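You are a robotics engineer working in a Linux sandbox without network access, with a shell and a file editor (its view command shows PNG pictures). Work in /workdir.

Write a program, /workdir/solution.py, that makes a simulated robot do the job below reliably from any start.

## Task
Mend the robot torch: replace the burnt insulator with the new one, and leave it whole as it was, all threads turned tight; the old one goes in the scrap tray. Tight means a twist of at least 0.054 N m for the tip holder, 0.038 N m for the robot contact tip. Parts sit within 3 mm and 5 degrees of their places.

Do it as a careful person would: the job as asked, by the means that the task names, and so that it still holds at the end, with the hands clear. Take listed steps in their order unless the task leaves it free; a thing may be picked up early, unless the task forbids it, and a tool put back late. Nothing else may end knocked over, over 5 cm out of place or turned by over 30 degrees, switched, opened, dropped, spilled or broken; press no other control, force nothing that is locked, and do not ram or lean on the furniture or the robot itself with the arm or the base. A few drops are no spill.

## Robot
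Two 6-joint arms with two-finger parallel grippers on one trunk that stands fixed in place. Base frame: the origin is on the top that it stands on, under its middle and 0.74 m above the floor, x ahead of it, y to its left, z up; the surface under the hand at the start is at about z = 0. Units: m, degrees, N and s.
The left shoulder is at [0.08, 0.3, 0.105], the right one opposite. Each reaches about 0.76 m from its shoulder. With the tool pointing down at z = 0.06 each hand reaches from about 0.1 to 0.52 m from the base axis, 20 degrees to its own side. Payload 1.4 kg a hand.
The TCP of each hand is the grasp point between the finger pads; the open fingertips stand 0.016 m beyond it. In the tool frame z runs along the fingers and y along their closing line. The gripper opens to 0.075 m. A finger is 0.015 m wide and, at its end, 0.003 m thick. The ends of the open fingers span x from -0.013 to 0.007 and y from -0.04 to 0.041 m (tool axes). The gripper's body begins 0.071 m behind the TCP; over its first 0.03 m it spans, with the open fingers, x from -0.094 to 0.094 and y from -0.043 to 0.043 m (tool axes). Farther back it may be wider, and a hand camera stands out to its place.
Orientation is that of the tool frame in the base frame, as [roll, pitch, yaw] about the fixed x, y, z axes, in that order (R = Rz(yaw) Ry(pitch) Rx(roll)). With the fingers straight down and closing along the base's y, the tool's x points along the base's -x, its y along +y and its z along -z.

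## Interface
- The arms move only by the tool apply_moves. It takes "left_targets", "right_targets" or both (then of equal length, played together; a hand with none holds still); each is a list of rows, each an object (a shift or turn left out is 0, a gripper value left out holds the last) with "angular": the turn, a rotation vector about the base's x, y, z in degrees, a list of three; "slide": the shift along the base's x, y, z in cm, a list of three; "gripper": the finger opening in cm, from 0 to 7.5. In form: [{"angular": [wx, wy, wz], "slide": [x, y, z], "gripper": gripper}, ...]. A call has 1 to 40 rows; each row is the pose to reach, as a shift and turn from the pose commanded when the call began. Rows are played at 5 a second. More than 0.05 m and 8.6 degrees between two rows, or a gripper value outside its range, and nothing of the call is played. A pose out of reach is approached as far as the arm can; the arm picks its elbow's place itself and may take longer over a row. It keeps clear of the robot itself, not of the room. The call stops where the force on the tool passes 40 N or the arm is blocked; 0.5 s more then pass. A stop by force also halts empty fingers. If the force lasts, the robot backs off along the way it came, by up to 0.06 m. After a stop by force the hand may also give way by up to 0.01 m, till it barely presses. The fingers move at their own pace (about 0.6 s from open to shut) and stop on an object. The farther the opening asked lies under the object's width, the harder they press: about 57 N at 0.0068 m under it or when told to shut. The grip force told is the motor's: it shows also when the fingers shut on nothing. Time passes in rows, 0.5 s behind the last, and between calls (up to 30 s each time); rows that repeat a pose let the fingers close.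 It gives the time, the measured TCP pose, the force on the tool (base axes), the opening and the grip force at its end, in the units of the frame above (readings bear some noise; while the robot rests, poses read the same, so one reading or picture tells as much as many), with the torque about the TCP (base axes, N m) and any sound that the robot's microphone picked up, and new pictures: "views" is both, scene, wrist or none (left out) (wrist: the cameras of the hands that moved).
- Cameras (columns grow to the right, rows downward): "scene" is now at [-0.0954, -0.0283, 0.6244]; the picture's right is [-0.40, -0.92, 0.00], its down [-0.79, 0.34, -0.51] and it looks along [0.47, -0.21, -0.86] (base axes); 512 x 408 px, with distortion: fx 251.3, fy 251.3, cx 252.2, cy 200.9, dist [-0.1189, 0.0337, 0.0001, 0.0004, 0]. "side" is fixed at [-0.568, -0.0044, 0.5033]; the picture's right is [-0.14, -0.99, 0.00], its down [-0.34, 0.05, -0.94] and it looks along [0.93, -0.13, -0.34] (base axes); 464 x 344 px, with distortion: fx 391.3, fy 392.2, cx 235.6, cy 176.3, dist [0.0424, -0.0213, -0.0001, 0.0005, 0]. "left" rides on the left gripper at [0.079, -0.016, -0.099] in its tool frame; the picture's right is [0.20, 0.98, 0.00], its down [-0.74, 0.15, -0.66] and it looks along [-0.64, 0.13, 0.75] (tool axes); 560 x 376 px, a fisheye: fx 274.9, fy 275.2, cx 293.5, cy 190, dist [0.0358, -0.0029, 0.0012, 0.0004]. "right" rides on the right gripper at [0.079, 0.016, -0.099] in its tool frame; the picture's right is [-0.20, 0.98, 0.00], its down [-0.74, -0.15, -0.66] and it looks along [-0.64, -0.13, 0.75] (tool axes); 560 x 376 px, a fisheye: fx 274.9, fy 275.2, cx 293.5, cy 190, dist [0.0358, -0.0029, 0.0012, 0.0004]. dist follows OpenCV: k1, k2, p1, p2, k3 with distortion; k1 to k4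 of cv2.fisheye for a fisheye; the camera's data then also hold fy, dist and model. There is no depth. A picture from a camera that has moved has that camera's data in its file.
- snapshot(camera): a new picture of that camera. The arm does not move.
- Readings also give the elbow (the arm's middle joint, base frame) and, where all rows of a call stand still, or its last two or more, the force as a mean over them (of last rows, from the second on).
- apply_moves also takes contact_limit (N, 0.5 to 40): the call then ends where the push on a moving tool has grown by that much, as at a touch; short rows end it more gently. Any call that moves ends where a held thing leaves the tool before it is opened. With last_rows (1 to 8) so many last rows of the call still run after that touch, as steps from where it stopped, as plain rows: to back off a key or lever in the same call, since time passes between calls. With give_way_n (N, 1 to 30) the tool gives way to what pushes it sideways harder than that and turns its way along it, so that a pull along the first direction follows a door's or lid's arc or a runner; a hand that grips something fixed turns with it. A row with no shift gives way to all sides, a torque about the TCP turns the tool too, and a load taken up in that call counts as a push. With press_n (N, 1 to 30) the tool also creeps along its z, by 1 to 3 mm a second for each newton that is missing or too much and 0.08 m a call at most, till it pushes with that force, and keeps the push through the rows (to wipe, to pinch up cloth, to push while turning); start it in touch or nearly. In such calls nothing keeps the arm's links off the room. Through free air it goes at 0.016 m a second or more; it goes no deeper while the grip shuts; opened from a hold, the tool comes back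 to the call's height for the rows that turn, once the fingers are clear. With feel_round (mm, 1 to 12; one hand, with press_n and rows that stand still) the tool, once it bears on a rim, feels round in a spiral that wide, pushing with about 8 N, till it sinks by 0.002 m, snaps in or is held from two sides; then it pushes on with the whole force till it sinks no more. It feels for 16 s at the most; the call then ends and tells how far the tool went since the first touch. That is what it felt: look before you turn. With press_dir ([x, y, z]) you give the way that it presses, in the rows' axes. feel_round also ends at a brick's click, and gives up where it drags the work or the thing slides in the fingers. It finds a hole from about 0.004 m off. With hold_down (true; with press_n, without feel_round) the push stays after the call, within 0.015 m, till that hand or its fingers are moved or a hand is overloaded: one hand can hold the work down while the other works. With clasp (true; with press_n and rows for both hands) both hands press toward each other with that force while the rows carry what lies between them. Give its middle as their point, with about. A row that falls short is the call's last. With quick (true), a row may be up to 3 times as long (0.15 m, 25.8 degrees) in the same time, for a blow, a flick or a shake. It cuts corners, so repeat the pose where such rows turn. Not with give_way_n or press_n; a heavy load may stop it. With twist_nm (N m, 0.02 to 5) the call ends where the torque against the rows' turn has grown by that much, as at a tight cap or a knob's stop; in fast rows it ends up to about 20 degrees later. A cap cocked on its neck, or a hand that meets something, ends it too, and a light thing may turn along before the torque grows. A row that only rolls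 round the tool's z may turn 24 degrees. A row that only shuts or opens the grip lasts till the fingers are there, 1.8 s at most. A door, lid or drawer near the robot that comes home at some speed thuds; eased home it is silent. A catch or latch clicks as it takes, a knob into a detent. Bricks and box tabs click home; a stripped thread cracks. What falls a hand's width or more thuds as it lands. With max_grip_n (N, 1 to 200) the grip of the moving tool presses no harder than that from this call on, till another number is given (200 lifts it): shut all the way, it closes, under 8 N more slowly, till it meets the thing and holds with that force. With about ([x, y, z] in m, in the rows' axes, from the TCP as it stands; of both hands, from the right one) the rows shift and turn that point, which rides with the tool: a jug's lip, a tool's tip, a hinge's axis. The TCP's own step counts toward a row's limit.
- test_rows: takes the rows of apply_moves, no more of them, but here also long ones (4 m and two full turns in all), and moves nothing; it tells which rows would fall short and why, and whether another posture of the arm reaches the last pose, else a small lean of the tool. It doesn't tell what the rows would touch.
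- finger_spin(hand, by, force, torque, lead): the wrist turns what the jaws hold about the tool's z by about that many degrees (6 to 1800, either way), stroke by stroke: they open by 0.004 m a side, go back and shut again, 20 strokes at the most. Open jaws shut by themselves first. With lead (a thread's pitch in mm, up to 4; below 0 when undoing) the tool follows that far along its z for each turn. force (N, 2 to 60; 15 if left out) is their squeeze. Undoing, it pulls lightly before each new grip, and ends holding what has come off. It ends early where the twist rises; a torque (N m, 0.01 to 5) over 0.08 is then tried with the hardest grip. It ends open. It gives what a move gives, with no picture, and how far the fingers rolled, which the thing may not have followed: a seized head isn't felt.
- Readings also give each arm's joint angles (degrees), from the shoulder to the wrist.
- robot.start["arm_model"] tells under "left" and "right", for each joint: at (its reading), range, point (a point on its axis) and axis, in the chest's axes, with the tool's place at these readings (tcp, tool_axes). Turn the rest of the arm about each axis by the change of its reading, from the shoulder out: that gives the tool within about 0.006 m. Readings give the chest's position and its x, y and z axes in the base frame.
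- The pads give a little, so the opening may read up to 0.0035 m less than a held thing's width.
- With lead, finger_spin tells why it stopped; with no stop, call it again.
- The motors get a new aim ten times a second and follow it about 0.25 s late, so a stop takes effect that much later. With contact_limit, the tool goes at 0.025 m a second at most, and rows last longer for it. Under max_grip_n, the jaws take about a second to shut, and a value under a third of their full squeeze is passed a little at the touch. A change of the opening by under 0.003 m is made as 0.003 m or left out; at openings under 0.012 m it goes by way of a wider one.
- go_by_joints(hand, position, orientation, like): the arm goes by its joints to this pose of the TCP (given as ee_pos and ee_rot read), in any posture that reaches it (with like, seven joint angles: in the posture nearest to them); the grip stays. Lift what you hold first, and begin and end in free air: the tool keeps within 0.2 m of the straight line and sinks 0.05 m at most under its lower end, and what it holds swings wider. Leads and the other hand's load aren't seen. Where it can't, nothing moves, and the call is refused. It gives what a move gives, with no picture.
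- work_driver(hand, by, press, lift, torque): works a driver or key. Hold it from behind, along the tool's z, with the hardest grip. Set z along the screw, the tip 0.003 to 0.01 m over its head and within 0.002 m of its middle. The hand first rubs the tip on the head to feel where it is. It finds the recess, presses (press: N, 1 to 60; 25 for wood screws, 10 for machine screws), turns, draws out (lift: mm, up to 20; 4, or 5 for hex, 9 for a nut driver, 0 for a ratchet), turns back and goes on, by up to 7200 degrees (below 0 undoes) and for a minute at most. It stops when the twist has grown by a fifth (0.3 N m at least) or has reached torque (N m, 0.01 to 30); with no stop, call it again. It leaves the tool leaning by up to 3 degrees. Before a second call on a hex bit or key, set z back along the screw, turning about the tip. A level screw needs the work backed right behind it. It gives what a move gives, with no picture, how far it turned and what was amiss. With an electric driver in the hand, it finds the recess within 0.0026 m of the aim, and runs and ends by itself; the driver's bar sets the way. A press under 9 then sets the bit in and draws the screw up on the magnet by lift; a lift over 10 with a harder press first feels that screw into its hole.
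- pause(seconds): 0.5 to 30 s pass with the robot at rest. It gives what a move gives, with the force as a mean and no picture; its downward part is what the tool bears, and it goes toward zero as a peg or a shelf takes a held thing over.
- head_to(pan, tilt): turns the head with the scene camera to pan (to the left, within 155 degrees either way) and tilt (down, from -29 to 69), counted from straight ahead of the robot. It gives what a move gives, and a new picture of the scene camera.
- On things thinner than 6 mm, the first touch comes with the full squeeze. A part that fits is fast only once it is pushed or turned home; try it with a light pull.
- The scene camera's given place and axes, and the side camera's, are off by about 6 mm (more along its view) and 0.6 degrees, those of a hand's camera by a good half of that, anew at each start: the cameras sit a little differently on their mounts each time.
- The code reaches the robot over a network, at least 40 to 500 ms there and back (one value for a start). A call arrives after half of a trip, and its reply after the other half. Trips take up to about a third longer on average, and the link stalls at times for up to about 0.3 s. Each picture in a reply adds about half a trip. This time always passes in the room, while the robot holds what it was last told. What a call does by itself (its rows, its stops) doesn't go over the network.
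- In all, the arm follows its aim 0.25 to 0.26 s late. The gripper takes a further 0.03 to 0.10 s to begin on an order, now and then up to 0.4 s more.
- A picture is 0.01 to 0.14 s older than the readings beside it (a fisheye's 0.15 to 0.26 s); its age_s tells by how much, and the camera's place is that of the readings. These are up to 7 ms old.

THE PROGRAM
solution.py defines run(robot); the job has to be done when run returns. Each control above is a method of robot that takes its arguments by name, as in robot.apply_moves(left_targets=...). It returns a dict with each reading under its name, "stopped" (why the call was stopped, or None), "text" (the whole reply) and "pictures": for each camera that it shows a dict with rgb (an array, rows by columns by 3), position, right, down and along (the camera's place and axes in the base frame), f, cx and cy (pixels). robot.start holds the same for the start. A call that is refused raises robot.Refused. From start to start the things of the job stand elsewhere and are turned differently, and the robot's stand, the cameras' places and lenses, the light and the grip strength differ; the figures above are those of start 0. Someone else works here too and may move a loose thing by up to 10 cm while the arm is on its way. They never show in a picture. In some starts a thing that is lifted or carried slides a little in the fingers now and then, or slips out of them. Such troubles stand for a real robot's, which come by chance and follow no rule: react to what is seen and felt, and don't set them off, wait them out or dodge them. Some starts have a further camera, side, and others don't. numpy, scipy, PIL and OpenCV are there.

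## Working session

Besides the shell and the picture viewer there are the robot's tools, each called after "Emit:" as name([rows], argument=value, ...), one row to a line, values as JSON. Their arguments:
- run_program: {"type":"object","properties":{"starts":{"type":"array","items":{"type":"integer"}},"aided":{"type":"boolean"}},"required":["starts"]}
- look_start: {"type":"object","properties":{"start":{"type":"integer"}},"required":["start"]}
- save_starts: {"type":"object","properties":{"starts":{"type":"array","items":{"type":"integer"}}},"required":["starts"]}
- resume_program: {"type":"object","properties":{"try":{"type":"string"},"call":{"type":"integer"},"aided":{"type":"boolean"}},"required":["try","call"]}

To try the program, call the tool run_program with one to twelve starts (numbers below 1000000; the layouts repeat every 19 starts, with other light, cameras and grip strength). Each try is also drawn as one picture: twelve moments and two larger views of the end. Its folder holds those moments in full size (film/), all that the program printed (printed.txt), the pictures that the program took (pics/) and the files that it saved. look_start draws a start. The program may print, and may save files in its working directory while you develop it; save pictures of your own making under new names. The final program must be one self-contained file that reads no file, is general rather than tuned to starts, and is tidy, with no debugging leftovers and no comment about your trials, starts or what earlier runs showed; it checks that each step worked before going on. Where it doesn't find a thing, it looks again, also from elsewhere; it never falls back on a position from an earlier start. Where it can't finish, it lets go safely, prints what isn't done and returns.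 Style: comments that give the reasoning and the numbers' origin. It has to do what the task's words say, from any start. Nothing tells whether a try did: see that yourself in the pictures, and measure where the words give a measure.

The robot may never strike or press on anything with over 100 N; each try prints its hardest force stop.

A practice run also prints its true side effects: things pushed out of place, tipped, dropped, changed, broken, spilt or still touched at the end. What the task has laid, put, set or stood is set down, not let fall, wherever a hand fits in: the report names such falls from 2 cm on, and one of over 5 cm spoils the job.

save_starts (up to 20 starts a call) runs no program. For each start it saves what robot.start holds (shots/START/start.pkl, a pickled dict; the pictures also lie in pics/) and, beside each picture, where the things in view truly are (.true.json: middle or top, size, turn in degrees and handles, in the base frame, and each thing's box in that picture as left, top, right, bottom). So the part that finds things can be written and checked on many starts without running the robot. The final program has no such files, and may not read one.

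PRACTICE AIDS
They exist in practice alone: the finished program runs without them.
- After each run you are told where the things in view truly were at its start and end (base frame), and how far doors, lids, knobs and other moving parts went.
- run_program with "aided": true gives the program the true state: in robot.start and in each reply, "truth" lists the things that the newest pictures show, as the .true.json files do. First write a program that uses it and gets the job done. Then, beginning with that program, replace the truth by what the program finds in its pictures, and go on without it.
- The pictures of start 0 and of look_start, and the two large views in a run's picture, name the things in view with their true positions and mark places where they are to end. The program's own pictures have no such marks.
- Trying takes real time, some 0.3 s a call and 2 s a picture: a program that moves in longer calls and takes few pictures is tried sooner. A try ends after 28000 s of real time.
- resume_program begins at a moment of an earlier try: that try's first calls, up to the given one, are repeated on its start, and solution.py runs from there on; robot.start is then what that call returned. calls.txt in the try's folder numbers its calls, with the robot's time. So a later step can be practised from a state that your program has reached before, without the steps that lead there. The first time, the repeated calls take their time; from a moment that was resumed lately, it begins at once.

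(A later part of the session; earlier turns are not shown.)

```bash
cd /workdir && sed -n 470,910p src/g_job.py
```

```text
                self.note(DIFFUSER, self.feet[NOZZLE])
                self.move_nozzle()
            raise Blocked(f"the fingers did not close on the {part.name}")
        p, R = hand.pose()
        # The fingers centre the part between them.
        foot, axis = R.T @ (self.feet[part] - p) * [1, 0, 1], unit(R.T @ self.axes[part] * [1, 0, 1])
        self.hold = Hold(part, foot, axis, self.stands(part))
        self.note(part, None)

    def bring(self, foot, yaw, step=0.004, **options):
        """Move the held part's foot to a point. Returns how far above it the foot has stayed."""
        R = self.hand.leant(*self.hold.pose(foot, yaw))
        self.hand.move(foot - R @ self.hold.foot, R, step, **options)
        self.check_grip()
        return self.held_foot()[2] - foot[2]

    def take(self, part, views):
        """Grip a part and lift it clear of what it rests on."""
        if part is HOLDER and self.screwed:
            self.unscrew()
        self.reach_for(part, views)
        foot, on_torch, yaw = self.feet[part], self.on_torch(part), self.hand.yaw()
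        self.close_on(part)
        if on_torch:
            # The arm is about 1 N/mm stiff. The nozzle's catch lets go at 17 N; all else is loose, or held by 2 N.
            pull = 0.035 if part is NOZZLE else 0.01
            if self.bring(foot + pull * UP, yaw, free=False) < -0.6 * pull:
                self.bring(foot, yaw, free=False)
                self.let_go(foot)
                self.screwed |= part is HOLDER
                raise Astray(f"the {part.name} did not come off")
            self.bring(at_height(foot, max(part.over + 0.007, foot[2] + pull)), yaw, 0.007, free=False)
            if part is NOZZLE:
                self.leave_diffuser(yaw)
        else:
            self.step_back(0.022)
        self.check_hold()

    def leave_diffuser(self, yaw):
        """The diffuser can wedge in the nozzle and come away with it. Lowering the nozzle again puts it back."""
        for _ in range(4):
            # In its place it shows over 0.75 of its colour; the bare neck shows under 0.1.
            if coloured(self.look(), DIFFUSER, at_height(self.torch, DIFFUSER.seat)) > 0.3:
                return
            self.check_hold()
            axis = self.feed(self.torch, DIFFUSER.seat, yaw)
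            self.bring(at_height(axis, NOZZLE.seat + 6 * MM), yaw, free=False, contact_limit=12)
            self.bring(at_height(axis, NOZZLE.over + 0.007), yaw, free=False)

    # ------------------------------------------------------------ leaving

    def let_go(self, foot):
        hold, self.hold = self.hold, None
        self.hand.grip(hold.part.across + self.SPREAD)
        self.note(hold.part, foot, UP if hold.tilt < 45 else self.hand.pose()[1] @ hold.axis)

    def stand_down(self, spot, yaw):
        """Lower the held part till it bears on something (the arm stays behind its aim), and let go of it."""
        rest = spot + self.hold.lift
        self.bring(rest + 5 * MM * UP, yaw, 0.005)
        self.check_hold()
        for depth in np.arange(2, 21, 3) * MM:
            if self.bring(rest - depth * UP, yaw, 0.002, free=False) > 1.5 * MM:
                break
        self.let_go(at_height(self.held_foot(), spot[2] if self.hold.tilt < 45 else rest[2]))

    def free_spot(self):
        """A bare place and a yaw to stand the held part, near the torch but out of the way of all later moves."""
        hold, base = self.hold, self.hand.chain.foot
        grid = np.array([base + r * heading(self.outward(self.torch) + a)
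                         for r in np.arange(0.17, 0.4, 0.012) for a in np.arange(-75, 76, 3)])
        grid = grid[beside(grid, self.shunned) > 0.05]
        others = [self.tray, self.torch, *self.shunned, *self.feet.values()]
        # The hand reaches 0.11 m out from what it holds; 5 cm of bare table is room for the fingers.
        bare = self.room.gaps(grid)
        merit = np.minimum(beside(grid, others), 0.135) + 2 * np.minimum(bare, 0.05) - 0.1 * beside(grid, self.torch)
        if not hold.sound:
            # A doubtful hold is not carried far. The part may topple, and close to its base the arm has few poses.
            merit -= 0.5 * beside(grid, self.held_foot()) + np.maximum(0.22 - beside(grid, base), 0.0)
        tried, best = [np.zeros(3)], (0.002, None)
        for k in np.argsort(-merit):
            if bare[k] > 0.03 and beside(grid[k], tried) > 0.02:
                tried.append(grid[k])
                room, yaw = self.best_yaw(hold, grid[k] + hold.lift, 0.04, ())
                if hold.part is DIFFUSER:
                    # The holder is to be stood in it; if possible, also one that had to be picked up from the table.
                    plain, leant = (self.best_yaw(holding, grid[k] + self.NEST * UP, 0.035, ())[0]
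                                    for holding in (Hold.planned(HOLDER, 6), Hold.planned(HOLDER, 58, 48 * MM)))
                    room = min(room, plain, max(leant + 0.003, 0.006))
                if hold.tilt > 45 and room > best[0]:
                    lie = hold.part.lying(grid[k], hold.pose(grid[k], yaw)[1] @ hold.axis)
                    if self.lying_grasp(hold.part, *lie)[0] < 0.5 * MM:
                        room = min(room, 0.0021)
                best = max(best, (room, (grid[k], yaw)), key=lambda option: option[0])
                if room > 0.008:
                    break
        if best[1] is None:
            raise Trouble(f"there is no free place for the {hold.part.name}")
        return best[1]

    def park(self):
        """Stand the held part on the table."""
        part = self.hold.part
        spot, yaw = self.free_spot()
        self.travel(*self.hold.pose(spot + self.hold.lift + 0.035 * UP, yaw))
        self.room.add_views([self.check_hold()])
        if self.room.gaps(spot[None])[0] < 0.022:
            raise Astray(f"the place for the {part.name} is taken")
        if self.hold.tilt > 45:
            self.shunned.append(spot)  # should it have to be laid down again, this place was no good
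        self.stand_down(spot, yaw)
        self.check_standing(part, 0.0)

    def check_standing(self, part, z):
        self.step_back(0.025)
        foot = sight([self.look()], part, at_height(self.feet[part], z), 8 * MM)
        if foot is None:
            raise Astray(f"the {part.name} is not standing")
        self.note(part, at_height(foot, z))

    def feed(self, axis, mouth, yaw, stride=0.65 * MM):
        """Feed the held part over or into an edge at height `mouth`. Returns where the axis has proved to be.

        Where it lands on the edge, it is lifted and tried again, at places that spiral out like a
        sunflower's seeds, `stride` apart. The soft arm errs most along its own direction, and mostly
        outward: by 0.4 mm as it presses, and by 1.6 mm when the hand leans back.
        """
        first = axis - (0.4 if self.hold.lean > 0 else 1.6) * MM * heading(yaw)
        for attempt in range(18):
            seed = stride * np.sqrt(attempt) * heading(42.5 + 137.5 * attempt)
            spot = first + turn(UP * yaw) @ (seed * [1.25, 0.8, 0])
            above = at_height(spot, mouth + 3 * MM)
            self.bring(above, yaw, 0.005, free=not attempt)
            if attempt % 3 == 1:
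                self.check_hold()
            self.hand.settle(*self.hold.pose(above, yaw), self.hold.foot)
            if self.bring(at_height(spot, mouth - 5.5 * MM), yaw, 0.0015, free=False) < 3 * MM:
                return (axis + self.held_foot()) / 2
        self.hold.sound = False
        raise Blocked(f"the {self.hold.part.name} did not go in")

    def insert(self, axis, mouth, rest, yaw, stride=0.65 * MM):
        """Feed the held part in, press it down to `rest` with a few newtons, and let go."""
        axis = self.feed(axis, mouth, yaw, stride)
        for press in (2.5 * MM, 6 * MM):
            if self.bring(at_height(axis, rest - press), yaw, free=False) < press + 0.7 * MM:
                break
        self.ease_off(yaw)

    def ease_off(self, yaw):
        """Take the push off the held part, so that the arm doesn't spring when the fingers open, and let go."""
        foot = self.held_foot()
        self.bring(foot - 1.5 * MM * UP, yaw, 0.01, free=False)
        self.let_go(foot)

    def find_nest(self):
        """Look where the diffuser stands. With a holder taken from the table, the camera hardly sees it."""
        last = self.feet[DIFFUSER]
        share, foot, axis, _ = self.inspect(DIFFUSER, last + DIFFUSER.band.mean() * UP, 0.0)
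        self.nest_seen = share > 0.55
        self.note(DIFFUSER, *((foot, axis) if self.nest_seen else (last,)))

    def nest(self):
        """Stand the held holder in the parked diffuser, whose bore takes its thread with 2 mm to spare.

        It can just stand by itself too, which will do where the diffuser is not at hand.
        """
        foot, blind = self.feet[DIFFUSER], abs(self.hold.lean) > 40
        room, yaw = self.best_yaw(self.hold, foot + self.NEST * UP, 0.035, (DIFFUSER,))
        ready = self.stands(DIFFUSER) and (self.nest_seen or not blind)
        if room < 0 or self.hold.tilt > 45 or not ready or sum(beside(p, foot) < 0.025 for p, _ in self.failed) > 2:
            return self.park()
        self.travel(*self.hold.pose(foot + (DIFFUSER.height + 0.02) * UP, yaw))
        view = self.check_hold()
        foot = foot if blind else sight([view], DIFFUSER, foot, 8 * MM)
        if foot is None:
            self.room.add_views([view])
            return self.park()
        self.note(DIFFUSER, foot)
        # A doubtful hold may be wrong by 5 mm at the foot.
        self.insert(foot, foot[2] + DIFFUSER.height, foot[2] + self.NEST, yaw, (0.65 if self.hold.sound else 1.6) * MM)
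        self.check_standing(HOLDER, foot[2] + self.NEST)

    def put_aside(self):
        return self.nest() if self.hold.part is HOLDER else self.park()

    def put_on(self):
        """Put the held part on the torch; the holder comes to rest on its thread."""
        part = self.hold.part
        rest = part.seat + (self.FREE if part is HOLDER else 0.0)
        yaw = self.best_yaw(self.hold, at_height(self.torch, rest), part.over + 0.008 - rest, ("torch",))[1]
        self.travel(*self.hold.pose(at_height(self.torch, part.over + 0.009), yaw))
        self.check_hold()
        if part.over > part.mouth:
            above = at_height(self.torch, part.over + 0.004)
            self.bring(above, yaw)
            self.hand.settle(*self.hold.pose(above, yaw), self.hold.foot, 1.2 * MM)
        self.hand.snapped = False
        self.insert(self.torch, part.mouth, rest, yaw)
        self.note(part, at_height(self.torch, max(self.feet[part][2], rest)))
        for _ in range(3 if part is NOZZLE else 1):
            if part is NOZZLE:
                self.push_nozzle()
            self.step_back(0.02)
            if self.sits(part, rest):
                return
        raise Astray(f"the {part.name} is not down on its seat")

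    def push_nozzle(self):
        """Grip the nozzle anew, with the fingers upright so that it doesn't jam, and push it through its catch."""
        self.reach_for(NOZZLE, to_carry=False)
        yaw = self.hand.yaw()
        self.close_on(NOZZLE)
        # It snaps in when the aim lies 17 to 24 mm below it, at about 15 N.
        for press in np.array([10, 17, 24, 30]) * MM:
            high = self.bring(at_height(self.torch, NOZZLE.seat - press), yaw, free=False) - press
            if high < 0.7 * MM and press > 0.02:
                break
        self.ease_off(yaw)
        self.note(NOZZLE, at_height(self.torch, NOZZLE.seat))

    def find_tray(self):
        """The middle of the tray's floor, from a close picture."""
        views = itertools.chain(self.look_around(self.tray), self.look_around())
        places = itertools.chain([self.tray], (p for view in views for p in blobs(view, "yellow", 0.012, TRAY_AREA)))
        for place in itertools.islice(places, 8):
            for _ in range(3):
                view = self.look_at(at_height(place, 0.01), 0.12)
                if view is None:
                    break
                yellow = looked_up(view, colours(view)["yellow"], self.room.cells + 0.012 * UP).astype(np.uint8)
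                depth = distance_transform_edt(cv2.morphologyEx(yellow, cv2.MORPH_CLOSE, np.ones((5, 5)))) * Room.CELL
                if depth.max() < 0.015:
                    break
                middle = self.room.cells[depth > 0.8 * depth.max()].mean(0)
                shift, place = beside(middle, place), middle
                if depth.max() > 0.032 and shift < 0.04:
                    self.room.add_views([view])
                    return at_height(place, TRAY_FLOOR)
        raise Trouble("the tray was not found")

    def scrap(self):
        """Set the burnt insulator down in the middle of the tray."""
        self.tray = self.find_tray()
        # In the tray's middle the fingers clear its walls whichever way they stand, so the room above them decides.
        merit, yaw = self.best_yaw(self.hold, self.tray + 0.03 * UP, 0.017, ())
        if merit == -np.inf:
            raise Astray("the tray is out of reach with this hold")
        self.travel(*self.hold.pose(self.tray + 0.045 * UP, yaw))
        if not in_tray(self.check_hold(), self.tray):
            raise Astray("the tray has been moved")
        self.stand_down(self.tray, yaw)
        self.check_standing(BURNT, TRAY_FLOOR)

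    # ------------------------------------------------------------ the threads

    def arc(self, hold, z0, z1, yaw0, yaw1):
        """Joint angles that turn the hand about the torch's axis, with the held foot going from z0 to z1."""
        f = np.linspace(0, 1, int(abs(yaw1 - yaw0) / 7.5) + 2)[1:]
        poses = [hold.pose(at_height(self.torch, z0 + k * (z1 - z0)), yaw0 + k * (yaw1 - yaw0)) for k in f]
        path = self.hand.joints_for(*(np.array(a) for a in zip(*poses)), margin=0.0)
        if not np.isfinite(path).all():
            raise Trouble("the wrist cannot turn that far")
        return path

    def present_yaw(self):
        out = self.outward(self.torch)
        return out + wrap(self.hand.yaw() - out)

    def straddle(self, hold, z, yaw):
        """Bring the open fingers down round the holder on the torch."""
        p, R = hold.pose(at_height(self.torch, z), yaw)
        self.travel(p + 0.015 * UP, R, opening=HEXAGON + self.SPREAD)
        self.hand.move(p, R, 0.005, contact_limit=10)

    def regrip(self, hold, z, yaw, squeeze):
        """Open just clear of the hexagon's corners, turn to a yaw, and shut again."""
        if self.hand.width < HEXAGON + 6 * MM:
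            self.hand.grip(HEXAGON + 10 * MM)
        self.hand.follow(self.arc(hold, z, z, self.present_yaw(), yaw))
        self.hand.grip(0.0, squeeze)
        if not 0.01 < self.hand.width < 0.021:
            raise Trouble("the fingers did not close on the tip holder")

    def stroke_ends(self):
        """Two yaws on the flats, half a turn apart, about the arm's own direction."""
        low = self.outward(self.torch) - 120
        low += (self.flats - low) % 60
        return low, low + 180

    def unscrew(self):
        """Turn the holder out of its thread, tip and all: three turns, and half a one to spare."""
        hand, z, out = self.hand, self.feet[HOLDER][2], self.outward(self.torch)
        self.straddle(ON_HEXAGON, z, out + 20)
        # The fingers shut 2 mm further on the flats than on the corners; three light grips tell where the flats are.
        wave = 0.0
        for yaw in out + np.array([20, 0, -20]):
            self.regrip(ON_HEXAGON, z, yaw, 8)
            wave -= hand.width * np.exp(6j * np.radians(yaw))
        self.flats = np.degrees(np.angle(wave)) / 6
        low, high = self.stroke_ends()
        for _ in range(7):
            self.regrip(ON_HEXAGON, z, low, 25)
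            z0, z = z, min(z + self.PITCH / 2, HOLDER.seat + self.FREE)
            hand.follow(self.arc(ON_HEXAGON, z0, z, low, high), free=False)
        hand.grip(HEXAGON + self.SPREAD)
        self.screwed = False
        self.note(HOLDER, at_height(self.torch, z))

    def twist(self, hold, z, lag, most):
        """Turn clockwise in small steps till the wrist stays `lag` degrees behind its aim. Returns whether it did.

        The wrist's angle is a far finer gauge than its torque reading: 0.14 N m a degree beyond 0.45 of friction.
        """
        hand, start = self.hand, self.present_yaw()
        for yaw in np.arange(start - 3, start - most, -3):
            q = self.arc(hold, z, z, yaw, yaw)[-1]
            hand.send([q + hand.sag + np.sign(q - hand.q) * Hand.FRICTION * [1, 1, 1, 1, 1, 0]] * 2)
            if abs(hand.aim[5] - hand.sag[5] - hand.q[5]) > lag:
                hand.follow([hand.q], free=False)
                return True
        return False

    def screw_in(self):
        """Put the held holder in and turn it home."""
        hand, z, turned, tight = self.hand, HOLDER.seat + self.FREE, 0.0, False
        self.put_on()
        self.screwed = True
        self.straddle(ON_HEXAGON, z, self.stroke_ends()[1])
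        for _ in range(16):
            low, high = self.stroke_ends()
            self.regrip(ON_HEXAGON, z, high, 25)
            # The loose holder turns its flats to the fingers (they read 15.7 mm), unless these meet its corners (17.8).
            if hand.width > HEXAGON:
                self.flats += 20
                continue
            z0, z = z, max(z - self.PITCH / 2, HOLDER.seat)
            press = 2.5 * MM if turned < 300 else 0.0  # a light push makes the thread catch
            snug = hand.follow(self.arc(ON_HEXAGON, z0 - press, z - press, high, low), free=False, twist_nm=0.05)
            self.flats = self.present_yaw()
            turned += high - self.flats
            if snug:
                # The last stretch takes 0.1 N m and ends at a hard stop. A lag of 2.3 degrees is 0.26 N m:
                # safely past that stretch, and well over the 0.054 N m asked for.
                self.regrip(ON_HEXAGON, z, self.stroke_ends()[1], 40)
                tight = self.twist(ON_HEXAGON, z, 2.3, 60)
                self.flats = self.present_yaw()
                if tight:
                    break
        hand.grip(HEXAGON + self.SPREAD)
        self.step_back(0.033)
        if not (self.sits(HOLDER, HOLDER.seat) and tight and turned > 700):
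            raise Astray("the tip holder did not come tight on its seat")

    def tighten_tip(self):
        """The tip was never undone; a twist of about 0.09 N m makes sure of the 0.038 N m asked for."""
        yaw = self.outward(self.torch) + 40
        self.straddle(ON_TIP, HOLDER.seat, yaw)
        for _ in range(8):
            self.regrip(ON_TIP, HOLDER.seat, yaw, 40)
            tight = self.twist(ON_TIP, HOLDER.seat, 1.1, 80)
            self.hand.grip(HEXAGON + self.SPREAD)
            if tight:
                return
        raise Trouble("the contact tip did not come tight")

    # ------------------------------------------------------------ the whole

    def persist(self, action, *arguments):
        """Carry out an action. Whatever goes astray, it is begun anew from how things then stand."""
        self.failed = []
        for self.tries in range(20):
            try:
                return action(*arguments)
            except Astray as trouble:
                print(f"Trying again: {trouble}.")
                if isinstance(trouble, Blocked):
                    self.failed.append(self.goal)
        raise Trouble("the step kept going astray")

    def shift(self, part, leave):
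        """Take a part, unless it is in the hand already, and leave it somewhere."""
        if self.hold is None:
            views = [] if self.on_torch(part) else self.locate(part)
            # One that has fallen into the tray is set down properly, unless the fingers can't get at it there.
            if part is BURNT and self.tries > 3 and views and in_tray(views[-1], self.feet[part]):
                return
            if part is HOLDER and not self.stands(part):
                self.find_nest()
            self.take(part, views)
        if leave != self.put_aside and not (self.delivers(self.hold) and (self.hold.sound or part is BURNT)):
            self.put_aside()
            raise Astray(f"the {part.name} needs a better hold")
        leave()

    def move_nozzle(self):
        """Park the nozzle at another place."""
        self.shunned.append(self.feet[NOZZLE])
        self.persist(self.shift, NOZZLE, self.put_aside)

    def steps(self):
        """The job's steps: what each does, its action and that action's arguments."""
        return [("find the torch", self.survey),
                ("find the new insulator and the tray", self.find_things),
                ("take off the nozzle", self.shift, NOZZLE, self.put_aside),
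                ("take off the diffuser", self.shift, DIFFUSER, self.put_aside),
                ("unscrew the tip holder", self.shift, HOLDER, self.put_aside),
                ("put the burnt insulator in the tray", self.shift, BURNT, self.scrap),
                ("fit the new insulator", self.shift, FRESH, self.put_on),
                ("screw in the tip holder", self.shift, HOLDER, self.screw_in),
                ("tighten the contact tip", self.tighten_tip),
                ("fit the diffuser", self.shift, DIFFUSER, self.put_on),
                ("push on the nozzle", self.shift, NOZZLE, self.put_on)]

    def withdraw(self):
        """Set down what the hand holds, and raise it clear."""
        for _ in range(3):
            if self.hold is not None:
                try:
                    self.put_aside()
                except Trouble as trouble:
                    print(f"While letting go: {trouble}.")
        if self.hand is not None and self.hold is None:
            self.hand.grip(min(self.hand.width + self.SPREAD, 0.075))
            self.step_back(max(0.19 - self.hand.pose()[0][2], 0.0))


def run(robot):
    job = Job(robot)
    steps = job.steps()
    try:
        while steps:
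            job.persist(*steps[0][1:])
            steps.pop(0)
        print("The torch is mended.")
    except Exception as trouble:  # whatever it is, the hand must still let go safely
        print(f"Stopped: {trouble}. Not done: {'; '.join(step[0] for step in steps)}.")
    try:
        job.withdraw()
    except Exception as trouble:
        print(f"The hand could not be cleared: {trouble}.")
```

```bash
cd /workdir && cat src/e_room.py src/f_hold.py; cat dev/replay.py
```

```text
# ---------------------------------------------------------------- the things

class Part:
    """A round part of the torch. Lengths are given in mm, from pictures of the parts, and kept in m.

    `band` is the stretch of it that has its colour, `seat` the height of its foot on the whole torch,
    `mouth` that of the edge that it must pass on its way there and `over` the top of what it goes onto.
    The fingertips hold it `pinch` above its foot, where it is `across` wide, with `squeeze` newtons;
    when it lies, they take it at one of `lying_pinches`, and its axis rises by `slope`. Let go within
    `steady` degrees of upright, it comes to stand (a little over half the angle at which it tips).
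    """

    def __init__(self, name, colour, shape, squeeze, steady, slope=0.0, **lengths):
        self.name, self.colour, self.shape = name, colour, shape
        self.squeeze, self.steady, self.slope = squeeze, steady, slope
        for key, length in lengths.items():
            setattr(self, key, np.multiply(length, MM))
        self.waist = self.lying_pinches[0]  # the point of its axis that lies half its width above the table

    def lying(self, foot, axis):
        """Foot and axis when it lies on the table, at this place and in this direction."""
        axis = unit(heading(bearing(axis)) + self.slope * UP)
        return at_height(foot, self.across / 2 - axis[2] * self.waist), axis

    def levelled(self, foot, axis):
        """A fit tells a lying part's slope to about 3 degrees; near the slope on a table, that is the better guess."""
        new = self.lying(foot, axis)[1] if abs(axis[2] - self.slope) < 0.1 else axis
        return foot + (axis - new) * self.waist, new


def ring_shape(height):
    return Shape([(0, 10, height, 10)], [(height, 10, Shape.TOP), (height, 6.5, Shape.BORE), (0, 10, Shape.BOTTOM)])


INSULATOR = dict(radius=10, height=12, band=(1, 11), seat=70, mouth=82, over=82, pinch=3, lying_pinches=[6], across=20)
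BURNT = Part("burnt insulator", "dark", ring_shape(12), 25, 35, **INSULATOR)
FRESH = Part("new insulator", "red", ring_shape(12), 25, 35, **INSULATOR)
DIFFUSER = Part("diffuser", "white", ring_shape(18), 25, 28,
                radius=10, height=18, band=(1, 17), seat=94, mouth=134, over=140, pinch=4, lying_pinches=[9], across=20)
NOZZLE = Part("nozzle", "copper",
              Shape([(1, 13.35, 6, 13.35), (11, 14, 20, 14), (25, 13.35, 62, 13.35), (66, 13.35, 94, 10.2)],
                    [(94, 10.2, Shape.TOP), (0, 13.35, Shape.BOTTOM)]), 50, 9,
              radius=14, height=94, band=(8, 80), seat=48, mouth=112, over=140,
              pinch=35, lying_pinches=[58, 38], across=26.7)
# The tip stays in its holder: 9 mm of thread, a hexagon 17 across and 12 high, a neck, and the tip from 40 up.
# It is carried by the neck, where it can slide a long way before it leaves the fingers, and stood in the diffuser.
HOLDER = Part("tip holder", "copper",
              Shape([(24, 6.1, 38, 6.1), (41, 6, 59, 6), (61, 5.7, 67, 3.4)],
                    [(67, 3.4, Shape.TOP), (40, 6.05, Shape.SEAM), (9, 9.1, Shape.BOTTOM)]), 45, 7, -0.06,
              radius=10, height=67, band=(42, 64), seat=73, mouth=82, over=82,
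              pinch=25, lying_pinches=[52, 15], across=12.2)
HEXAGON = 17 * MM
TRAY_AREA, TRAY_FLOOR = 0.011, 0.004


def colours(view):
    """Masks of a picture's colours, judged against the grey table top so that the light drops out."""
    if not hasattr(view, "colours"):
        rgb = cv2.GaussianBlur(view.rgb.astype(np.float32), (0, 0), 0.8) + 1
        h, w = rgb.shape[:2]
        grid = np.dstack(np.meshgrid(np.arange(w), np.arange(h)))
        free = view.shows(grid, 0) & ~view.hidden
        level = np.log(rgb)
        tint = level[..., [0, 2]] - level[..., 1:2]
        spots = view.on_plane(grid[::4, ::4], 0.0)
        table = (free & (np.abs(tint).max(2) < 0.16) & (rgb[..., 1] > 45))[::4, ::4]
        table &= np.linalg.norm(spots - [0.25, 0.0, 0.0], axis=2) < 0.55
        grey = np.median(level[::4, ::4][table], 0) if table.sum() > 20 else np.log([110.0] * 3)
        r, g, b = np.moveaxis(level - grey, 2, 0)
        hue, rich, light = np.degrees(np.arctan2(g - b, r - g)), np.hypot(r - g, g - b), np.exp(g)
        # Measured hues: insulator 11, nozzle and tip 42 to 46, brass 70, tray 78; their richness is 0.65 and more.
        masks = {"red": (np.abs(hue) < 26) & (rich > 0.5) & (r > -1.2),
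                 "copper": (hue > 28) & (hue < 57) & (rich > 0.52) & (r > -1.2),
                 "yellow": (hue > 68) & (hue < 95) & (rich > 0.9) & (r > -0.4),
                 "washed yellow": (hue > 60) & (hue < 100) & (rich > 0.4) & (r > -0.4),  # with a sheen on it
                 "white": (light > 1.15 * cv2.blur(light, (41, 41))) & (light > 0.7) & (rich < 0.35),
                 "pale": (light > 0.62) & (rich < 0.35),
                 "dark": (light < 0.55) & (rich < 0.5) & (r > g),
                 "shade": (light < 0.58) & (rich < 0.3),
                 "table": (rich < 0.11) & (light > 0.58) & (light < 1.45)}
        view.colours = {name: mask & free for name, mask in masks.items()}
        view.colours["seen"] = free
    return view.colours


def looked_up(view, mask, points):
    """The mask's value at the pixels of points; False outside the picture."""
    pixels = view.pixels(points)
    inside = view.shows(pixels, 1) & ((points - view.p) @ view.R[:, 2] > 0.5 * np.linalg.norm(points - view.p, axis=-1))
    u, v = np.moveaxis(np.where(inside[..., None], np.round(pixels), 0).astype(int), -1, 0)
    return mask[v, u] & inside


def blobs(view, colour, z, area):
    """Patches of a colour with about this area (m2), lying on the table or in the tray: their places at height z.

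    The best come first. The ground round them tells the real parts from those printed on the leaflet.
    """
    masks = colours(view)
    _, _, stats, middles = cv2.connectedComponentsWithStats(masks[colour].astype(np.uint8))
    around = np.array([heading(a) * (np.sqrt(area) + r) for a in range(0, 360, 15) for r in (0.01, 0.025, 0.04)])
    found = []
    for pixels, middle in zip(stats[1:, cv2.CC_STAT_AREA], middles[1:]):
        point = view.on_plane(middle, z)
        size = pixels * (norm(point - view.p) / view.focal[0]) ** 2 / area
        if 0.15 < size < 3 and norm(point[:2]) < 0.8:
            ring = at_height(point, 0.0) + around
            ground = masks["table"] | (masks["yellow"] & (colour != "yellow"))
            bare = looked_up(view, ground, ring).sum() / (looked_up(view, masks["seen"], ring).sum() + 5)
            if bare > 0.2:
                found.append((min(size, 1 / size) * min(bare, 0.5), point))
    return [point for _, point in sorted(found, key=lambda f: -f[0])]


def square_of_shifts(half, step):
    line = np.arange(-half, half + step / 2, step)
    return np.array([(x, y, 0.0) for x in line for y in line])


def part_blobs(view, part, z):
    """Where a part may have the middle of its colour, if that is at height z."""
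    return blobs(view, part.colour, z, 2 * part.radius * max(np.ptp(part.band) * 0.8, 2 * part.radius))


def coloured(view, part, foot, axis=UP):
    """The share of the part's visible middle that has its colour, for one foot or for rows of them."""
    toward = unit(np.cross(axis, np.cross(view.p - np.atleast_2d(foot).mean(0), axis)))
    line = np.linspace(*part.band, 9)[:, None] * axis
    points = foot[..., None, :] + np.vstack([line + turn(axis * a) @ toward * part.across * 0.35 for a in (-30, 30)])
    masks = colours(view)
    colour = "pale" if part.colour == "white" else part.colour  # white is grey in the hand's shadow
    return looked_up(view, masks[colour], points).sum(-1) / (looked_up(view, masks["seen"], points).sum(-1) + 1)


def best_place(view, part, foot, shifts, axis=UP):
    """(score, foot) of the shifted place where outline and colour agree best with the picture."""
    score = search_shape([view], part.shape, foot, shifts, axis) + 0.5 * coloured(view, part, foot + shifts, axis)
    return score.max(), foot + shifts[score.argmax()]


def refit(views, part, foot, axis, shift, tilt=0.01):
    """fit_shape for a part; where the colour is wrong, none of the outline counts."""
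    foot, axis, share = fit_shape(views, part.shape, foot, axis, part.pinch, shift, tilt)
    return foot, axis, share * (np.mean([coloured(view, part, foot, axis) for view in views]) > 0.3)


def sight(views, part, foot, half):
    """The foot of a part that stands upright within `half` of there, at that height; None if it doesn't."""
    shifts = square_of_shifts(half, max(0.7 * MM, half / 20))
    foot = foot + shifts[search_shape(views, part.shape, foot, shifts).argmax()]
    foot, _, share = refit(views, part, foot, UP, (3, 3, 0.6))
    return foot if share > 0.5 else None


def find_pose(views, part, point, floor):
    """(foot, axis, share of the outline found) of a part whose colour shows at this point in the last view.

    It may stand on the level `floor`, lie on the table in any direction, or lean on something.
    The other views tell how far it is from the camera.
    """
    view, shifts = views[-1], square_of_shifts(0.012 + part.height / 10, 1.3 * MM)

    def guess(axis):
        low_end = part.height * (axis[2] < 0)
        z = axis[2] * (part.band.mean() - low_end) + (floor if axis is UP else part.across / 2 * norm(axis[:2]))
        foot = view.on_plane(view.pixels(point), z) - axis * part.band.mean()
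        return *best_place(view, part, foot, shifts, axis), axis

    def fitted(_, foot, axis):
        nearer = np.arange(-12, 30)[:, None] * MM * unit(view.p - foot - axis * part.band.mean())
        foot = foot + nearer[search_shape(views, part.shape, foot, nearer, axis).argmax()]
        return refit(views, part, foot, axis, (3, 3, 3), 0.01 if axis is UP else 5)

    best = fitted(*guess(UP))
    for rises in ((0,), (-30, -15, 15, 30, 50)):
        if best[2] < 0.72:
            # Steps that move the part's ends by about 2 mm.
            guesses = [guess(turn(heading(a - 90) * rise) @ heading(a))
                       for a in np.arange(0, 360, min(15, 0.3 / part.height)) for rise in rises]
            fits = [fitted(*g) for g in sorted(guesses, key=lambda g: -g[0])[:4 + 2 * len(rises)]]
            # The more poses are tried, the better the best of them fits by chance.
            best = max([best] + [fit for fit in fits if fit[2] > best[2] + 0.02 * len(rises)], key=lambda fit: fit[2])
    return best


def in_tray(view, point):
    """Whether the picture shows the tray's yellow all round a point."""
    circle = point + np.array([0.022 * heading(a) for a in range(0, 360, 20)])
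    seen = looked_up(view, colours(view)["seen"] & ~view.carried, circle)
    return looked_up(view, colours(view)["washed yellow"], circle)[seen].sum() > 0.7 * seen.sum()


def intersect(sightings, z):
    """The foot that best suits (view, foot) pairs and a height known to 0.7 mm.

    The first joint's play shifts each view by about 0.8 mm. The last view is that of the arm as
    it stands, so it counts most.
    """
    H = np.outer(UP, UP) / 0.7 ** 2
    g = H @ UP * z
    for k, (view, foot) in enumerate(sightings):
        ray = unit(foot - view.p)
        across = (np.eye(3) - np.outer(ray, ray)) / (0.25 if k == len(sightings) - 1 else 0.8) ** 2
        H, g = H + across, g + across @ foot
    return np.linalg.solve(H, g)


def silhouette(view, feet, axis, radius, height):
    """A mask of a cylinder in a picture, or of the hull of several."""
    out = unit(np.cross(axis, [0.3, 0.9, 0.1]))
    circle = turn(np.arange(0, 360, 30.0)[:, None] * axis) @ out * radius
    points = np.vstack([foot + axis * z + circle for foot in np.atleast_2d(feet) for z in (0, height)])
    mask = np.zeros(view.rgb.shape[:2], np.uint8)
    if ((points - view.p) @ view.R[:, 2]).min() > 0.01:
        cv2.fillConvexPoly(mask, cv2.convexHull(np.round(view.pixels(points)).astype(np.int32)), 1)
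    return mask > 0


def beside(points, feet):
    """Each point's level distance from the nearest of one or more feet."""
    return np.min([np.linalg.norm((points - foot)[..., :2], axis=-1) for foot in np.atleast_2d(feet)], 0)


class Room:
    """What the hand must keep clear of: upright posts, points on tall things, and a map of the bare table."""

    CELL = 4 * MM
    CORNER = np.array([-0.2, -0.8])
    LOW = 0.027  # whatever covers the table is taken to be as high as the tray,
    CLAMP, CLAMP_REACH = 0.05, 0.125  # but near the torch as high as its clamp

    def __init__(self):
        self.cells = np.dstack([*np.meshgrid(np.arange(260.0), np.arange(400.0), indexing="ij"), np.zeros((260, 400))])
        self.cells[..., :2] = self.CORNER + self.cells[..., :2] * self.CELL
        self.bare = np.zeros((260, 400), bool)
        self.posts = {}  # name: (foot, radius, top); a lying part has a row of feet
        self.cloud = None
        self.to_low = self.to_clamp = np.zeros((260, 400))

    def add_points(self, points):
        """Keep the calibration's points that lie on something tall, such as the leaflet. Lone ones are mismatches."""
        points = points[(points[:, 2] > 0.06) & (beside(points, self.posts["torch"][0]) > 0.07)]
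        if len(points) > 2:
            points = points[cKDTree(points).query(points, 3)[0][:, 2] < 0.03]
        self.cloud = cKDTree(points) if len(points) else None

    def add_views(self, views, found=None):
        """Where these pictures show the table steeply enough, it is bare if one of them says so.

        What hides behind a post stays as it was known, except round the post of a part just `found`,
        which earlier pictures will have put on the map as clutter.
        """
        if found is not None:
            self.bare |= beside(self.cells, self.posts[found][0]) < found.radius + 0.012
        seen, bare = np.zeros_like(self.bare), np.zeros_like(self.bare)
        for view in views:
            masks = colours(view)
            grain = np.ones((7, 7) if view.fisheye else (5, 5), np.uint8)
            # Thin grey strips are the torch's steel, not the table.
            table = cv2.morphologyEx(masks["table"].astype(np.uint8), cv2.MORPH_OPEN, grain) > 0
            behind = ~masks["seen"] | view.carried
            for feet, radius, top in self.posts.values():
                behind |= silhouette(view, feet * [1, 1, 0], UP, radius + 4 * MM, top + 4 * MM) & ~table
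            # Shadows can't be told from dark things, so they leave the map as it is.
            behind = cv2.dilate((behind | masks["shade"]).astype(np.uint8), grain) > 0
            steep = beside(self.cells, view.p) < 2 * view.p[2]
            seen |= steep & looked_up(view, ~behind, self.cells)
            # The tray's floor is where its yellow shows at both the floor's and the rim's height, 8 mm from its walls.
            inside = np.all([looked_up(view, masks["yellow"], self.cells + z * UP) for z in (0, self.LOW)], 0)
            bare |= steep & (looked_up(view, table, self.cells) | binary_erosion(inside, np.ones((5, 5))))
        covered = cv2.morphologyEx((seen & ~bare).astype(np.uint8), cv2.MORPH_OPEN, np.ones((2, 2), np.uint8)) > 0
        self.bare = np.where(seen | bare, ~covered, self.bare)
        near = beside(self.cells, self.posts["torch"][0]) < self.CLAMP_REACH
        self.to_low = distance_transform_edt(self.bare) * self.CELL
        self.to_clamp = distance_transform_edt(self.bare | ~near) * self.CELL

    def on_map(self, values, points):
        return sample(values, ((points[..., :2] - self.CORNER) / self.CELL)[..., ::-1])

    def gaps(self, points, ignore=()):
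        """Each point's distance from the nearest thing; 0 inside it."""
        above = lambda top: np.maximum(points[..., 2] - top, 0)
        gap = np.minimum(np.hypot(self.on_map(self.to_low, points), above(self.LOW)),
                         np.hypot(self.on_map(self.to_clamp, points), above(self.CLAMP)))
        for name, (feet, radius, top) in self.posts.items():
            if name not in ignore:
                gap = np.minimum(gap, np.hypot(np.maximum(beside(points, feet) - radius, 0), above(top)))
        if self.cloud is not None:
            gap = np.minimum(gap, np.maximum(self.cloud.query(points, distance_upper_bound=0.1)[0] - 0.02, 0))
        return gap


def hand_points(opening):
    """Points all over the hand, in its frame: fingers that widen to their rail, the body and the camera's bracket."""
    points = []
    for z in (16, 8, 0, -10, -20, -30, -42, -54):
        back, thick = np.interp(z, (-54, -38, 16), (-92, -56, -7)), np.interp(z, (-54, -12, 16), (25, 8, 3))
        points += [(x, side * (opening / MM / 2 + y), z) for x in np.linspace(back, 7, int((7 - back) / 15) + 2)
                   for side in (-1, 1) for y in (0, thick)]
    points += [(x, y, -66) for x in np.linspace(-94, 94, 13) for y in np.linspace(-52, 52, 8)]
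    points += [(x, y, z) for x in (-94, -45, 0, 50, 105) for y in (-52, -17, 17, 52) for z in (-95, -130)]
    return np.array(points) * MM


# ---------------------------------------------------------------- a part in the fingers

def in_tool_frame(view):
    """A hand's picture posed in the tool frame. What lies between the fingers is hidden by their fronts alone."""
    at, axes = view.tool_R.T @ (view.p - view.tool_p), view.tool_R.T @ view.R
    view = copy.copy(view)
    for derived in ("colours", "tones", "gradients"):
        view.__dict__.pop(derived, None)
    view.hidden = gripper_mask(view, at, axes, 1, FINGER_HULL[FINGER_HULL[:, 0] >= 0])
    colours(view)
    # The part is in the shadow of the dark fingers, so the shadows are lifted and colour counts more.
    view.tones = tones(view, 0.5) * np.float32([1, 1.5, 1.5])
    view.p, view.R = at, axes
    return view


class Hold:
    """How a part sits between the fingers: its foot and its axis in the tool frame."""

    PINCH = np.array([1.0, 0.0, 15.5]) * MM  # the middle of the fingertips' edges
    CORNER = 4.5 * MM  # how far their corners lie from it; leaning lowers one of them

    def __init__(self, part, foot, axis, sound=True):
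        self.part, self.foot, self.axis = part, foot, axis
        self.sound = sound  # known well enough to put the part on the torch
        self.pinch = max((self.PINCH - foot) @ axis, 0.0)
        self.skew = turn(np.degrees(np.cross(axis, unit(axis * [1, 0, 1]))))
        upright = np.degrees(np.arctan2(-axis[0], -axis[2]))
        # The tool's lean for setting the part down. Beyond -30 or 36 degrees, each degree brings the gripper's
        # body 2.2 mm nearer the table. So the part may have to be let go tilted, or else be laid down.
        spare = self.pinch / (2.2 * MM)
        self.lean = float(np.clip(upright, -30 - spare, 36 + spare))
        if abs(upright - self.lean) > part.steady:
            self.lean = float(np.clip(upright - 90 * np.sign(upright), -28, 33))
        self.tilt = abs(upright - self.lean)
        # The height of the foot's middle when the part touches down.
        tilt = np.radians(self.tilt)
        self.lift = (part.radius * np.sin(tilt) + part.height * max(-np.cos(tilt), 0.0)) * UP

    @classmethod
    def planned(cls, part, lean, pinch=None):
        """The hold on an upright part, with the fingertips' lowest corner `pinch` above its foot."""
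        axis = tool_axes(0, lean).T @ UP
        return cls(part, cls.PINCH - axis * ((pinch or part.pinch) + cls.CORNER * abs(axis[0])), axis)

    def pose(self, foot, yaw):
        """The tool's pose that stands the part on this point."""
        R = tool_axes(yaw, self.lean) @ self.skew
        return foot - R @ self.foot, R

    def points(self):
        circle = turn(np.arange(0, 360, 60.0)[:, None] * self.axis) @ [0.0, self.part.radius, 0.0]
        return np.vstack([self.foot + self.axis * z + circle for z in np.linspace(0, self.part.height, 4)])

    def as_seen(self, view):
        """The hold that a picture from the hand shows: this very one, unless the part has moved in the fingers."""
        part, pivot = self.part, self.foot + self.axis * self.pinch
        view = in_tool_frame(view)

        def oddness(foot, axis):
            """One picture hardly shows a swing. A part slides along its axis, and swings only when held by its end."""
            aside, by_end = norm(np.cross(pivot - foot, axis)), (pivot - foot) @ axis > 0.72 * part.height
            return (0.004 if by_end else 0.014) * angle_between(axis, self.axis) + 0.018 * aside / MM

        foot, axis, share = refit([view], part, self.foot, self.axis, (1, 0.4, 3), 3)
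        if share < 0.72:
            slides = np.arange(-2 * MM, part.height - self.pinch, MM)
            moves = np.array(list(itertools.product(slides, np.arange(-3, 4) * MM)))
            guesses = []
            for swing, skew in itertools.product(range(-42, 43, 3), (-6, 0, 6) if part is NOZZLE else (0,)):
                turned = turn([skew, swing, 0]) @ self.axis
                shifts = moves @ [-turned, np.cross([0, 1, 0], turned)]
                score, place = best_place(view, part, pivot - turned * self.pinch, shifts, turned)
                guesses.append((score - oddness(place, turned), place, turned))
            guesses.sort(key=lambda guess: -guess[0])
            fits = [refit([view], part, *guess[1:], (1.5, 0.4, 3), 3) for guess in guesses[:6]]
            foot, axis, _ = max([(foot, axis, share + 0.2)] + fits, key=lambda fit: fit[2] - oddness(*fit[:2]))
        moved, swung = norm(foot + axis * self.pinch - pivot), angle_between(axis, self.axis)
        ends = [view.pixels(f + part.band[:, None] * a) for f, a in ((foot, axis), (self.foot, self.axis))]
        # On a part that has not moved, the fit is off by up to 3 mm and 4 degrees, and its ends by 5 pixels.
        if (moved < 3.5 * MM and swung < 4.5) or np.abs(ends[0] - ends[1])[:, 1].max() < 5:
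            return self
        return Hold(part, foot, axis, self.sound and moved < 6 * MM and swung < 10)


ON_HEXAGON = Hold.planned(HOLDER, 0, 12.5 * MM)  # the fingertips stay 3 mm above the insulator
ON_TIP = Hold.planned(HOLDER, 0, 45.5 * MM)
# rebuild the survey's views from a plain run's pictures
import glob,json,os,pickle,sys
exec(open('/workdir/dev/core.py').read())
np.set_printoptions(precision=2,suppress=True,linewidth=190)
class Rb: pass
def pic(f):
    d=json.load(open(f[:-4]+'.json')); d['rgb']=cv2.imread(f)[...,::-1].copy(); return d
def rebuild(run):
    n=int(run.split('start')[1]); start=pickle.load(open(f'/workdir/shots/{n}/start.pkl','rb'))
    fs=sorted(glob.glob(run+'/pics/*.png'),key=lambda f:int(os.path.basename(f).split('_')[0]))
    fs=[f for f in fs if not os.path.basename(f).startswith('000')]
    side='left' if 'left' in fs[0] else 'right'
    rb=Rb(); rb.start=start; hand=Hand(rb,side)
    c=View(start['pictures'][side]); p,R=hand.motors.pose(hand.motor)
    at,axes=R.T@(c.p-p),R.T@c.R
    views=[]; last=hand.motor
    for f in fs:
        if side not in f: continue
        v=View(pic(f)); R=v.R@axes.T; q=hand.motors.solve(v.p-R@at,R)[0]
        v.q=q-np.eye(6)[0]*Hand.PLAY*np.clip((q[0]-last[0])/0.24,-1,1); last=q; v.width=0.0751; v.n=int(os.path.basename(f).split('_')[0])
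        hand.place(v); views.append(v)
    scene=View(pic(run+'/pics/000_scene.png'))
    torch=at_height(part_blobs(scene,NOZZLE,NOZZLE.seat+NOZZLE.band.mean())[0],0.0)
    return hand,views,torch
def draw(v,part,foot,axis,size=70,zoom=3):
    _,px,_=part.shape.outline(v,foot,axis); c=px.mean(0).round().astype(int)
    im=cv2.copyMakeBorder(v.rgb[...,::-1].copy(),200,200,200,200,0)[c[1]+200-size:c[1]+200+size,c[0]+200-size//2:c[0]+200+size//2]
    im=cv2.resize(im,None,fx=zoom,fy=zoom,interpolation=cv2.INTER_CUBIC)
    for u in (px-c+[size//2,size]+0.5)*zoom-0.5: cv2.circle(im,tuple(int(round(a)) for a in u),1,(0,255,0),-1)
    return np.ascontiguousarray(im[::-1,::-1])
```

```bash
cd /workdir && ls runs/042_start352336 | head -30; cat runs/041_start352336/printed.txt | head -20; sed -n 108,122p runs/041_start352336/calls.txt | cut -c1-200; cat src/b_hand.py; cat runs/042_start352336/log.txt
```

```text
1.ck
2.ck
all.views
calls.txt
film
film.png
log.txt
pics
printed.txt
send.pkl
sights.txt
solution.py
Trying again: the tip holder has slid in the fingers.
Trying again: the tip holder is not standing.
Stopped: the tip holder was not found. Not done: unscrew the tip holder; put the burnt insulator in the tray; fit the new insulator; screw in the tip holder; tighten the contact tip; fit the diffuser; push on the nozzle.
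108 254.9 s apply_moves
109 257.2 s apply_moves
110 258.5 s apply_moves
111 259.9 s apply_moves
112 262.2 s apply_moves
113 263.7 s apply_moves
114 265.4 s apply_moves
115 266.8 s apply_moves
116 267.9 s apply_moves
117 269.9 s apply_moves
118 270.8 s apply_moves
119 273.9 s apply_moves
120 274.8 s apply_moves
121 276.8 s head_to
122 278.5 s head_to


# ---------------------------------------------------------------- the arm

class Hand:
    """One arm, moved in terms of its true (calibrated) pose.

    The joints rest about half a degree behind their aim, on the side that they came from, so the
    aim is led by that much in each joint's direction of travel and brought back at the end. What
    they still miss by (a load, an error in the gravity balance) is learnt from move to move.
    """

    FRICTION = np.array([0.40, 0.52, 0.52, 0.42, 0.42, 0.42])  # degrees of lag, from joint readings
    PLAY = 0.12  # degrees by which the first joint's link trails its motor, from pictures
    MARGIN = 1.5  # degrees kept from the joints' ends, room for the lead
    # The camera's nominal place and axes (right, down, along) on the left gripper; the right is mirrored.
    CAMERA_AT = np.array([79.0, -16.4, -99.4]) * MM
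    CAMERA_AXES = np.array([[0.2029, 0.9792, 0.0], [-0.7386, 0.1530, -0.6566], [-0.6430, 0.1332, 0.7542]]).T

    def __init__(self, robot, side):
        self.robot, self.side = robot, side
        self.motors = Chain(robot.start, side)  # as the robot reckons
        self.chain = Chain(robot.start, side)  # as it stands in the room
        self.offset = np.zeros(6)  # true joint angles less the motors' readings
        self.mount = np.zeros(6)  # the camera's error on the gripper: mm and degrees
        self.sag = np.zeros(6)
        self.slack = 0.0  # where the first joint stands in its play, -1 to 1
        self.snapped = False  # whether a catch has been heard to take
        self.motor = None
        self._read(robot.start)
        self.aim = self.motor

    def _read(self, reply):
        """Take the readings. Pose and joints are each rounded, so both go into the motor angles."""
        get = lambda name: np.array(reply[f"{self.side}_{name}"], float)
        q = get("joint angles")[Chain.JOINTS]
        p, R, J = (a[0] for a in self.motors.jacobian(q))
        read_R = Rotation.from_euler("xyz", get("ee_rot"), degrees=True).as_matrix()
        weight = np.r_[[1 / (0.08 * MM)] * 3, [1 / np.radians(0.04)] * 3]
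        miss = np.r_[get("ee_pos") - p, np.radians(turn_of(read_R @ R.T))] * weight
        A = J * weight[:, None]
        q = q + np.linalg.solve(A.T @ A + np.eye(6) / 0.04 ** 2, A.T @ miss)
        if self.motor is not None:
            self.slack = float(np.clip(self.slack + (q[0] - self.motor[0]) / self.PLAY, -1, 1))
        self.motor = q
        self.q = q - np.eye(6)[0] * self.PLAY * self.slack
        self.force, self.torque = get("contact_force"), get("torque")
        self.width = float(get("grip_width"))
        self.snapped |= "heard: snap" in reply["text"]
        self.reply = reply

    def pose(self, q=None):
        return self.chain.pose((self.q if q is None else q) + self.offset)

    def yaw(self):
        return bearing(self.pose()[1][:, 1]) - 90

    def joints_for(self, p, R, margin=MARGIN):
        """Joint angles for rows of true poses; NaN for those out of reach."""
        q = self.chain.solve(p, R) - self.offset
        with np.errstate(invalid="ignore"):
            q[~((q > self.chain.low + margin) & (q < self.chain.high - margin)).all(1)] = np.nan
        return q

    def reaches(self, p, R):
        return bool(np.isfinite(self.joints_for(p, R)).all())

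    def leant(self, p, R):
        """R, leant outward as far as the arm needs to reach p (a steep hand reaches neither high nor far).

        Where that doesn't help, the hand gives up its own lean first.
        """
        leans = turn(np.arange(0, 45, 3.0)[:, None] * heading(bearing(p - self.chain.foot) - 90))
        Rs = np.vstack([leans @ R, leans @ tool_axes(bearing(R[:, 1]) - 90)])
        reached = np.isfinite(self.joints_for(np.tile(p, (len(Rs), 1)), Rs)[:, 0])
        return Rs[reached.argmax()]

    def camera(self, mount=None):
        """The camera's place and axes in the tool frame."""
        mount = self.mount if mount is None else mount
        flip = np.array([1.0, 1.0 if self.side == "left" else -1.0, 1.0])
        axes = Rotation.from_matrix(flip[:, None] * self.CAMERA_AXES * flip[[1, 0, 2]]).as_matrix()
        return self.CAMERA_AT * flip + mount[:3] * MM, turn(mount[3:]) @ axes

    def send(self, aims, opening=None, **options):
        """Play rows of motor aims. Returns why the robot stopped them, if it did."""
        path = [self.aim]
        for aim in aims:
            (p0, p1), (R0, R1) = self.motors.pose(np.array([path[-1], aim]))
            parts = int(max(norm(p1 - p0) / 0.045, norm(turn_of(R1 @ R0.T)) / 8.3)) + 1  # a row's limits
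            path += list(np.linspace(path[-1], aim, parts + 1)[1:])
        p, R = self.motors.pose(np.array(path))
        for first in range(0, len(path) - 1, 40):
            last = min(first + 40, len(path) - 1)
            rows = [{"slide": ((p[k] - p[first]) * 100).tolist(), "angular": turn_of(R[k] @ R[first].T).tolist()}
                    for k in range(first + 1, last + 1)]
            if opening is not None:
                rows[0]["gripper"] = float(opening * 100)
            reply = self.robot.apply_moves(**{f"{self.side}_targets": rows}, **options)
            self._read(reply)
            stopped = reply["stopped"] or ("out of reach" if "out of reach" in reply["text"] else None)
            if stopped:
                self.aim = self.motor
                return stopped
            self.aim = path[last]
        return None

    def follow(self, path, free=True, **options):
        """Run along rows of joint angles, leading each joint against its friction. `free`: touching nothing."""
        lead, aims = np.zeros(6), []
        for before, q in zip(np.vstack([self.q, path]), path):
            lead = np.clip(lead + (q - before) / 0.07, -1, 1)
            aims.append(q + self.sag + lead * self.FRICTION)
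        stopped = self.send(aims + [aims[-1], path[-1] + self.sag], **options)
        if free and not stopped:
            self.sag = np.clip(self.sag + 0.4 * (path[-1] - self.q) * (np.abs(lead) == 1), -1, 1)
        return stopped

    def line(self, p, R, step, start=None):
        """Joint angles along the straight way to a true pose, `step` metres a row; NaN where out of reach."""
        p0, R0 = self.pose() if start is None else start
        spin = turn_of(R @ R0.T)
        count = int(max(norm(p - p0) / step, norm(spin) / 7.5)) + 1
        f = np.arange(1, count + 1)[:, None] / count
        return self.joints_for(p0 + f * (p - p0), turn(f * spin) @ R0, margin=-1.0)

    def move(self, p, R, step=0.015, **options):
        path = self.line(p, R, step)
        if not np.isfinite(path).all():
            raise Blocked("a pose on the way is out of the arm's reach")
        return self.follow(path, **options)

    def settle(self, p, R, point, within=0.5 * MM, tries=6):
        """Nudge the arm till a point of the tool is where this pose puts it. Each nudge scatters by about 0.7 mm."""
        for _ in range(tries):
            now_p, now_R = self.pose()
            miss = now_p - p + (now_R - R) @ point
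            if norm(miss[:2]) < within and abs(miss[2]) < 2 * within and norm(turn_of(R @ now_R.T)) < 0.8:
                break
            self.move(p, R)
            within *= 1.1

    def grip(self, opening, force=None):
        options = {} if force is None else {"max_grip_n": force}
        self.send([self.aim], opening, **options)

    def look(self):
        """A picture from the hand's camera at rest, posed by the calibrated arm."""
        self.send([self.aim], views="wrist")
        pictures = self.reply["pictures"] or self.robot.snapshot(camera=self.side)["pictures"]
        view = View(pictures[self.side])
        view.q, view.width = self.q, self.width
        self.place(view)
        return view

    def place(self, view):
        view.tool_p, view.tool_R = self.pose(view.q)
        at, axes = self.camera()
        view.p, view.R = view.tool_p + view.tool_R @ at, view.tool_R @ axes
        view.hidden = gripper_mask(view, at, axes, 1)
0 find the torch (call 0, real 0s)
  [27|45s] offset [ 0.    0.99 -0.32  2.16  0.91  3.72] mount [-2.06  2.55  2.64 -0.29 -0.09 -0.13] torch [ 304.5  -189.52    0.  ] [0.299, -0.182, 0.095] cloud 147
1 take off the nozzle (call 27, real 56s)
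  [30|56s] grip nozzle w=26.0 lean 10.2 tilt 0 yaw -0 at [ 304.51 -189.54   48.  ]
    ![31] t=58.7 ['heard: pop']
  [34|64s] hold nozzle d=[-0.01  0.03 -0.91] a=[ 0.04 -1.06] s=0.85 *[0.301, -0.183, 0.192] y-45.0 t0
  [36|70s] hold nozzle d=[-0.2   0.04 -0.79] a=[ 0.01 -0.81] s=0.93 *[0.42, -0.118, 0.079] y0.0 t0
  [38|73s] hold nozzle d=[-0.23  0.02 -0.76] a=[ 0.03 -0.73] s=0.93 *[0.421, -0.118, 0.05] y0.0 t0
  [40|76s] let go at [ 427.31 -126.8     0.  ] r=0.40
2 take off the diffuser (call 42, real 99s)
  [48|91s] grip diffuser w=18.7 lean 6.0 tilt 0 yaw -0 at [ 304.47 -189.45   94.  ]
  [51|97s] hold diffuser d=[-0.66 -0.12  0.16] a=[-0.14 -2.19] s=0.75 *[0.299, -0.182, 0.155] y-46.0 t0
  [53|102s] hold diffuser d=[-0.59 -0.08 -0.06] a=[ 0.29 -2.29] s=0.80 *[0.268, -0.047, 0.044] y-21.0 t0
  [55|106s] hold diffuser d=[-0.63 -0.09  0.03] a=[ 0.29 -2.16] s=0.86 *[0.271, -0.049, 0.015] y-22.0 t0
  [57|109s] let go at [276.  -54.4   0. ] r=0.33
>>> The torch is mended.
end real 141s cpu 6s mem 255MB
```

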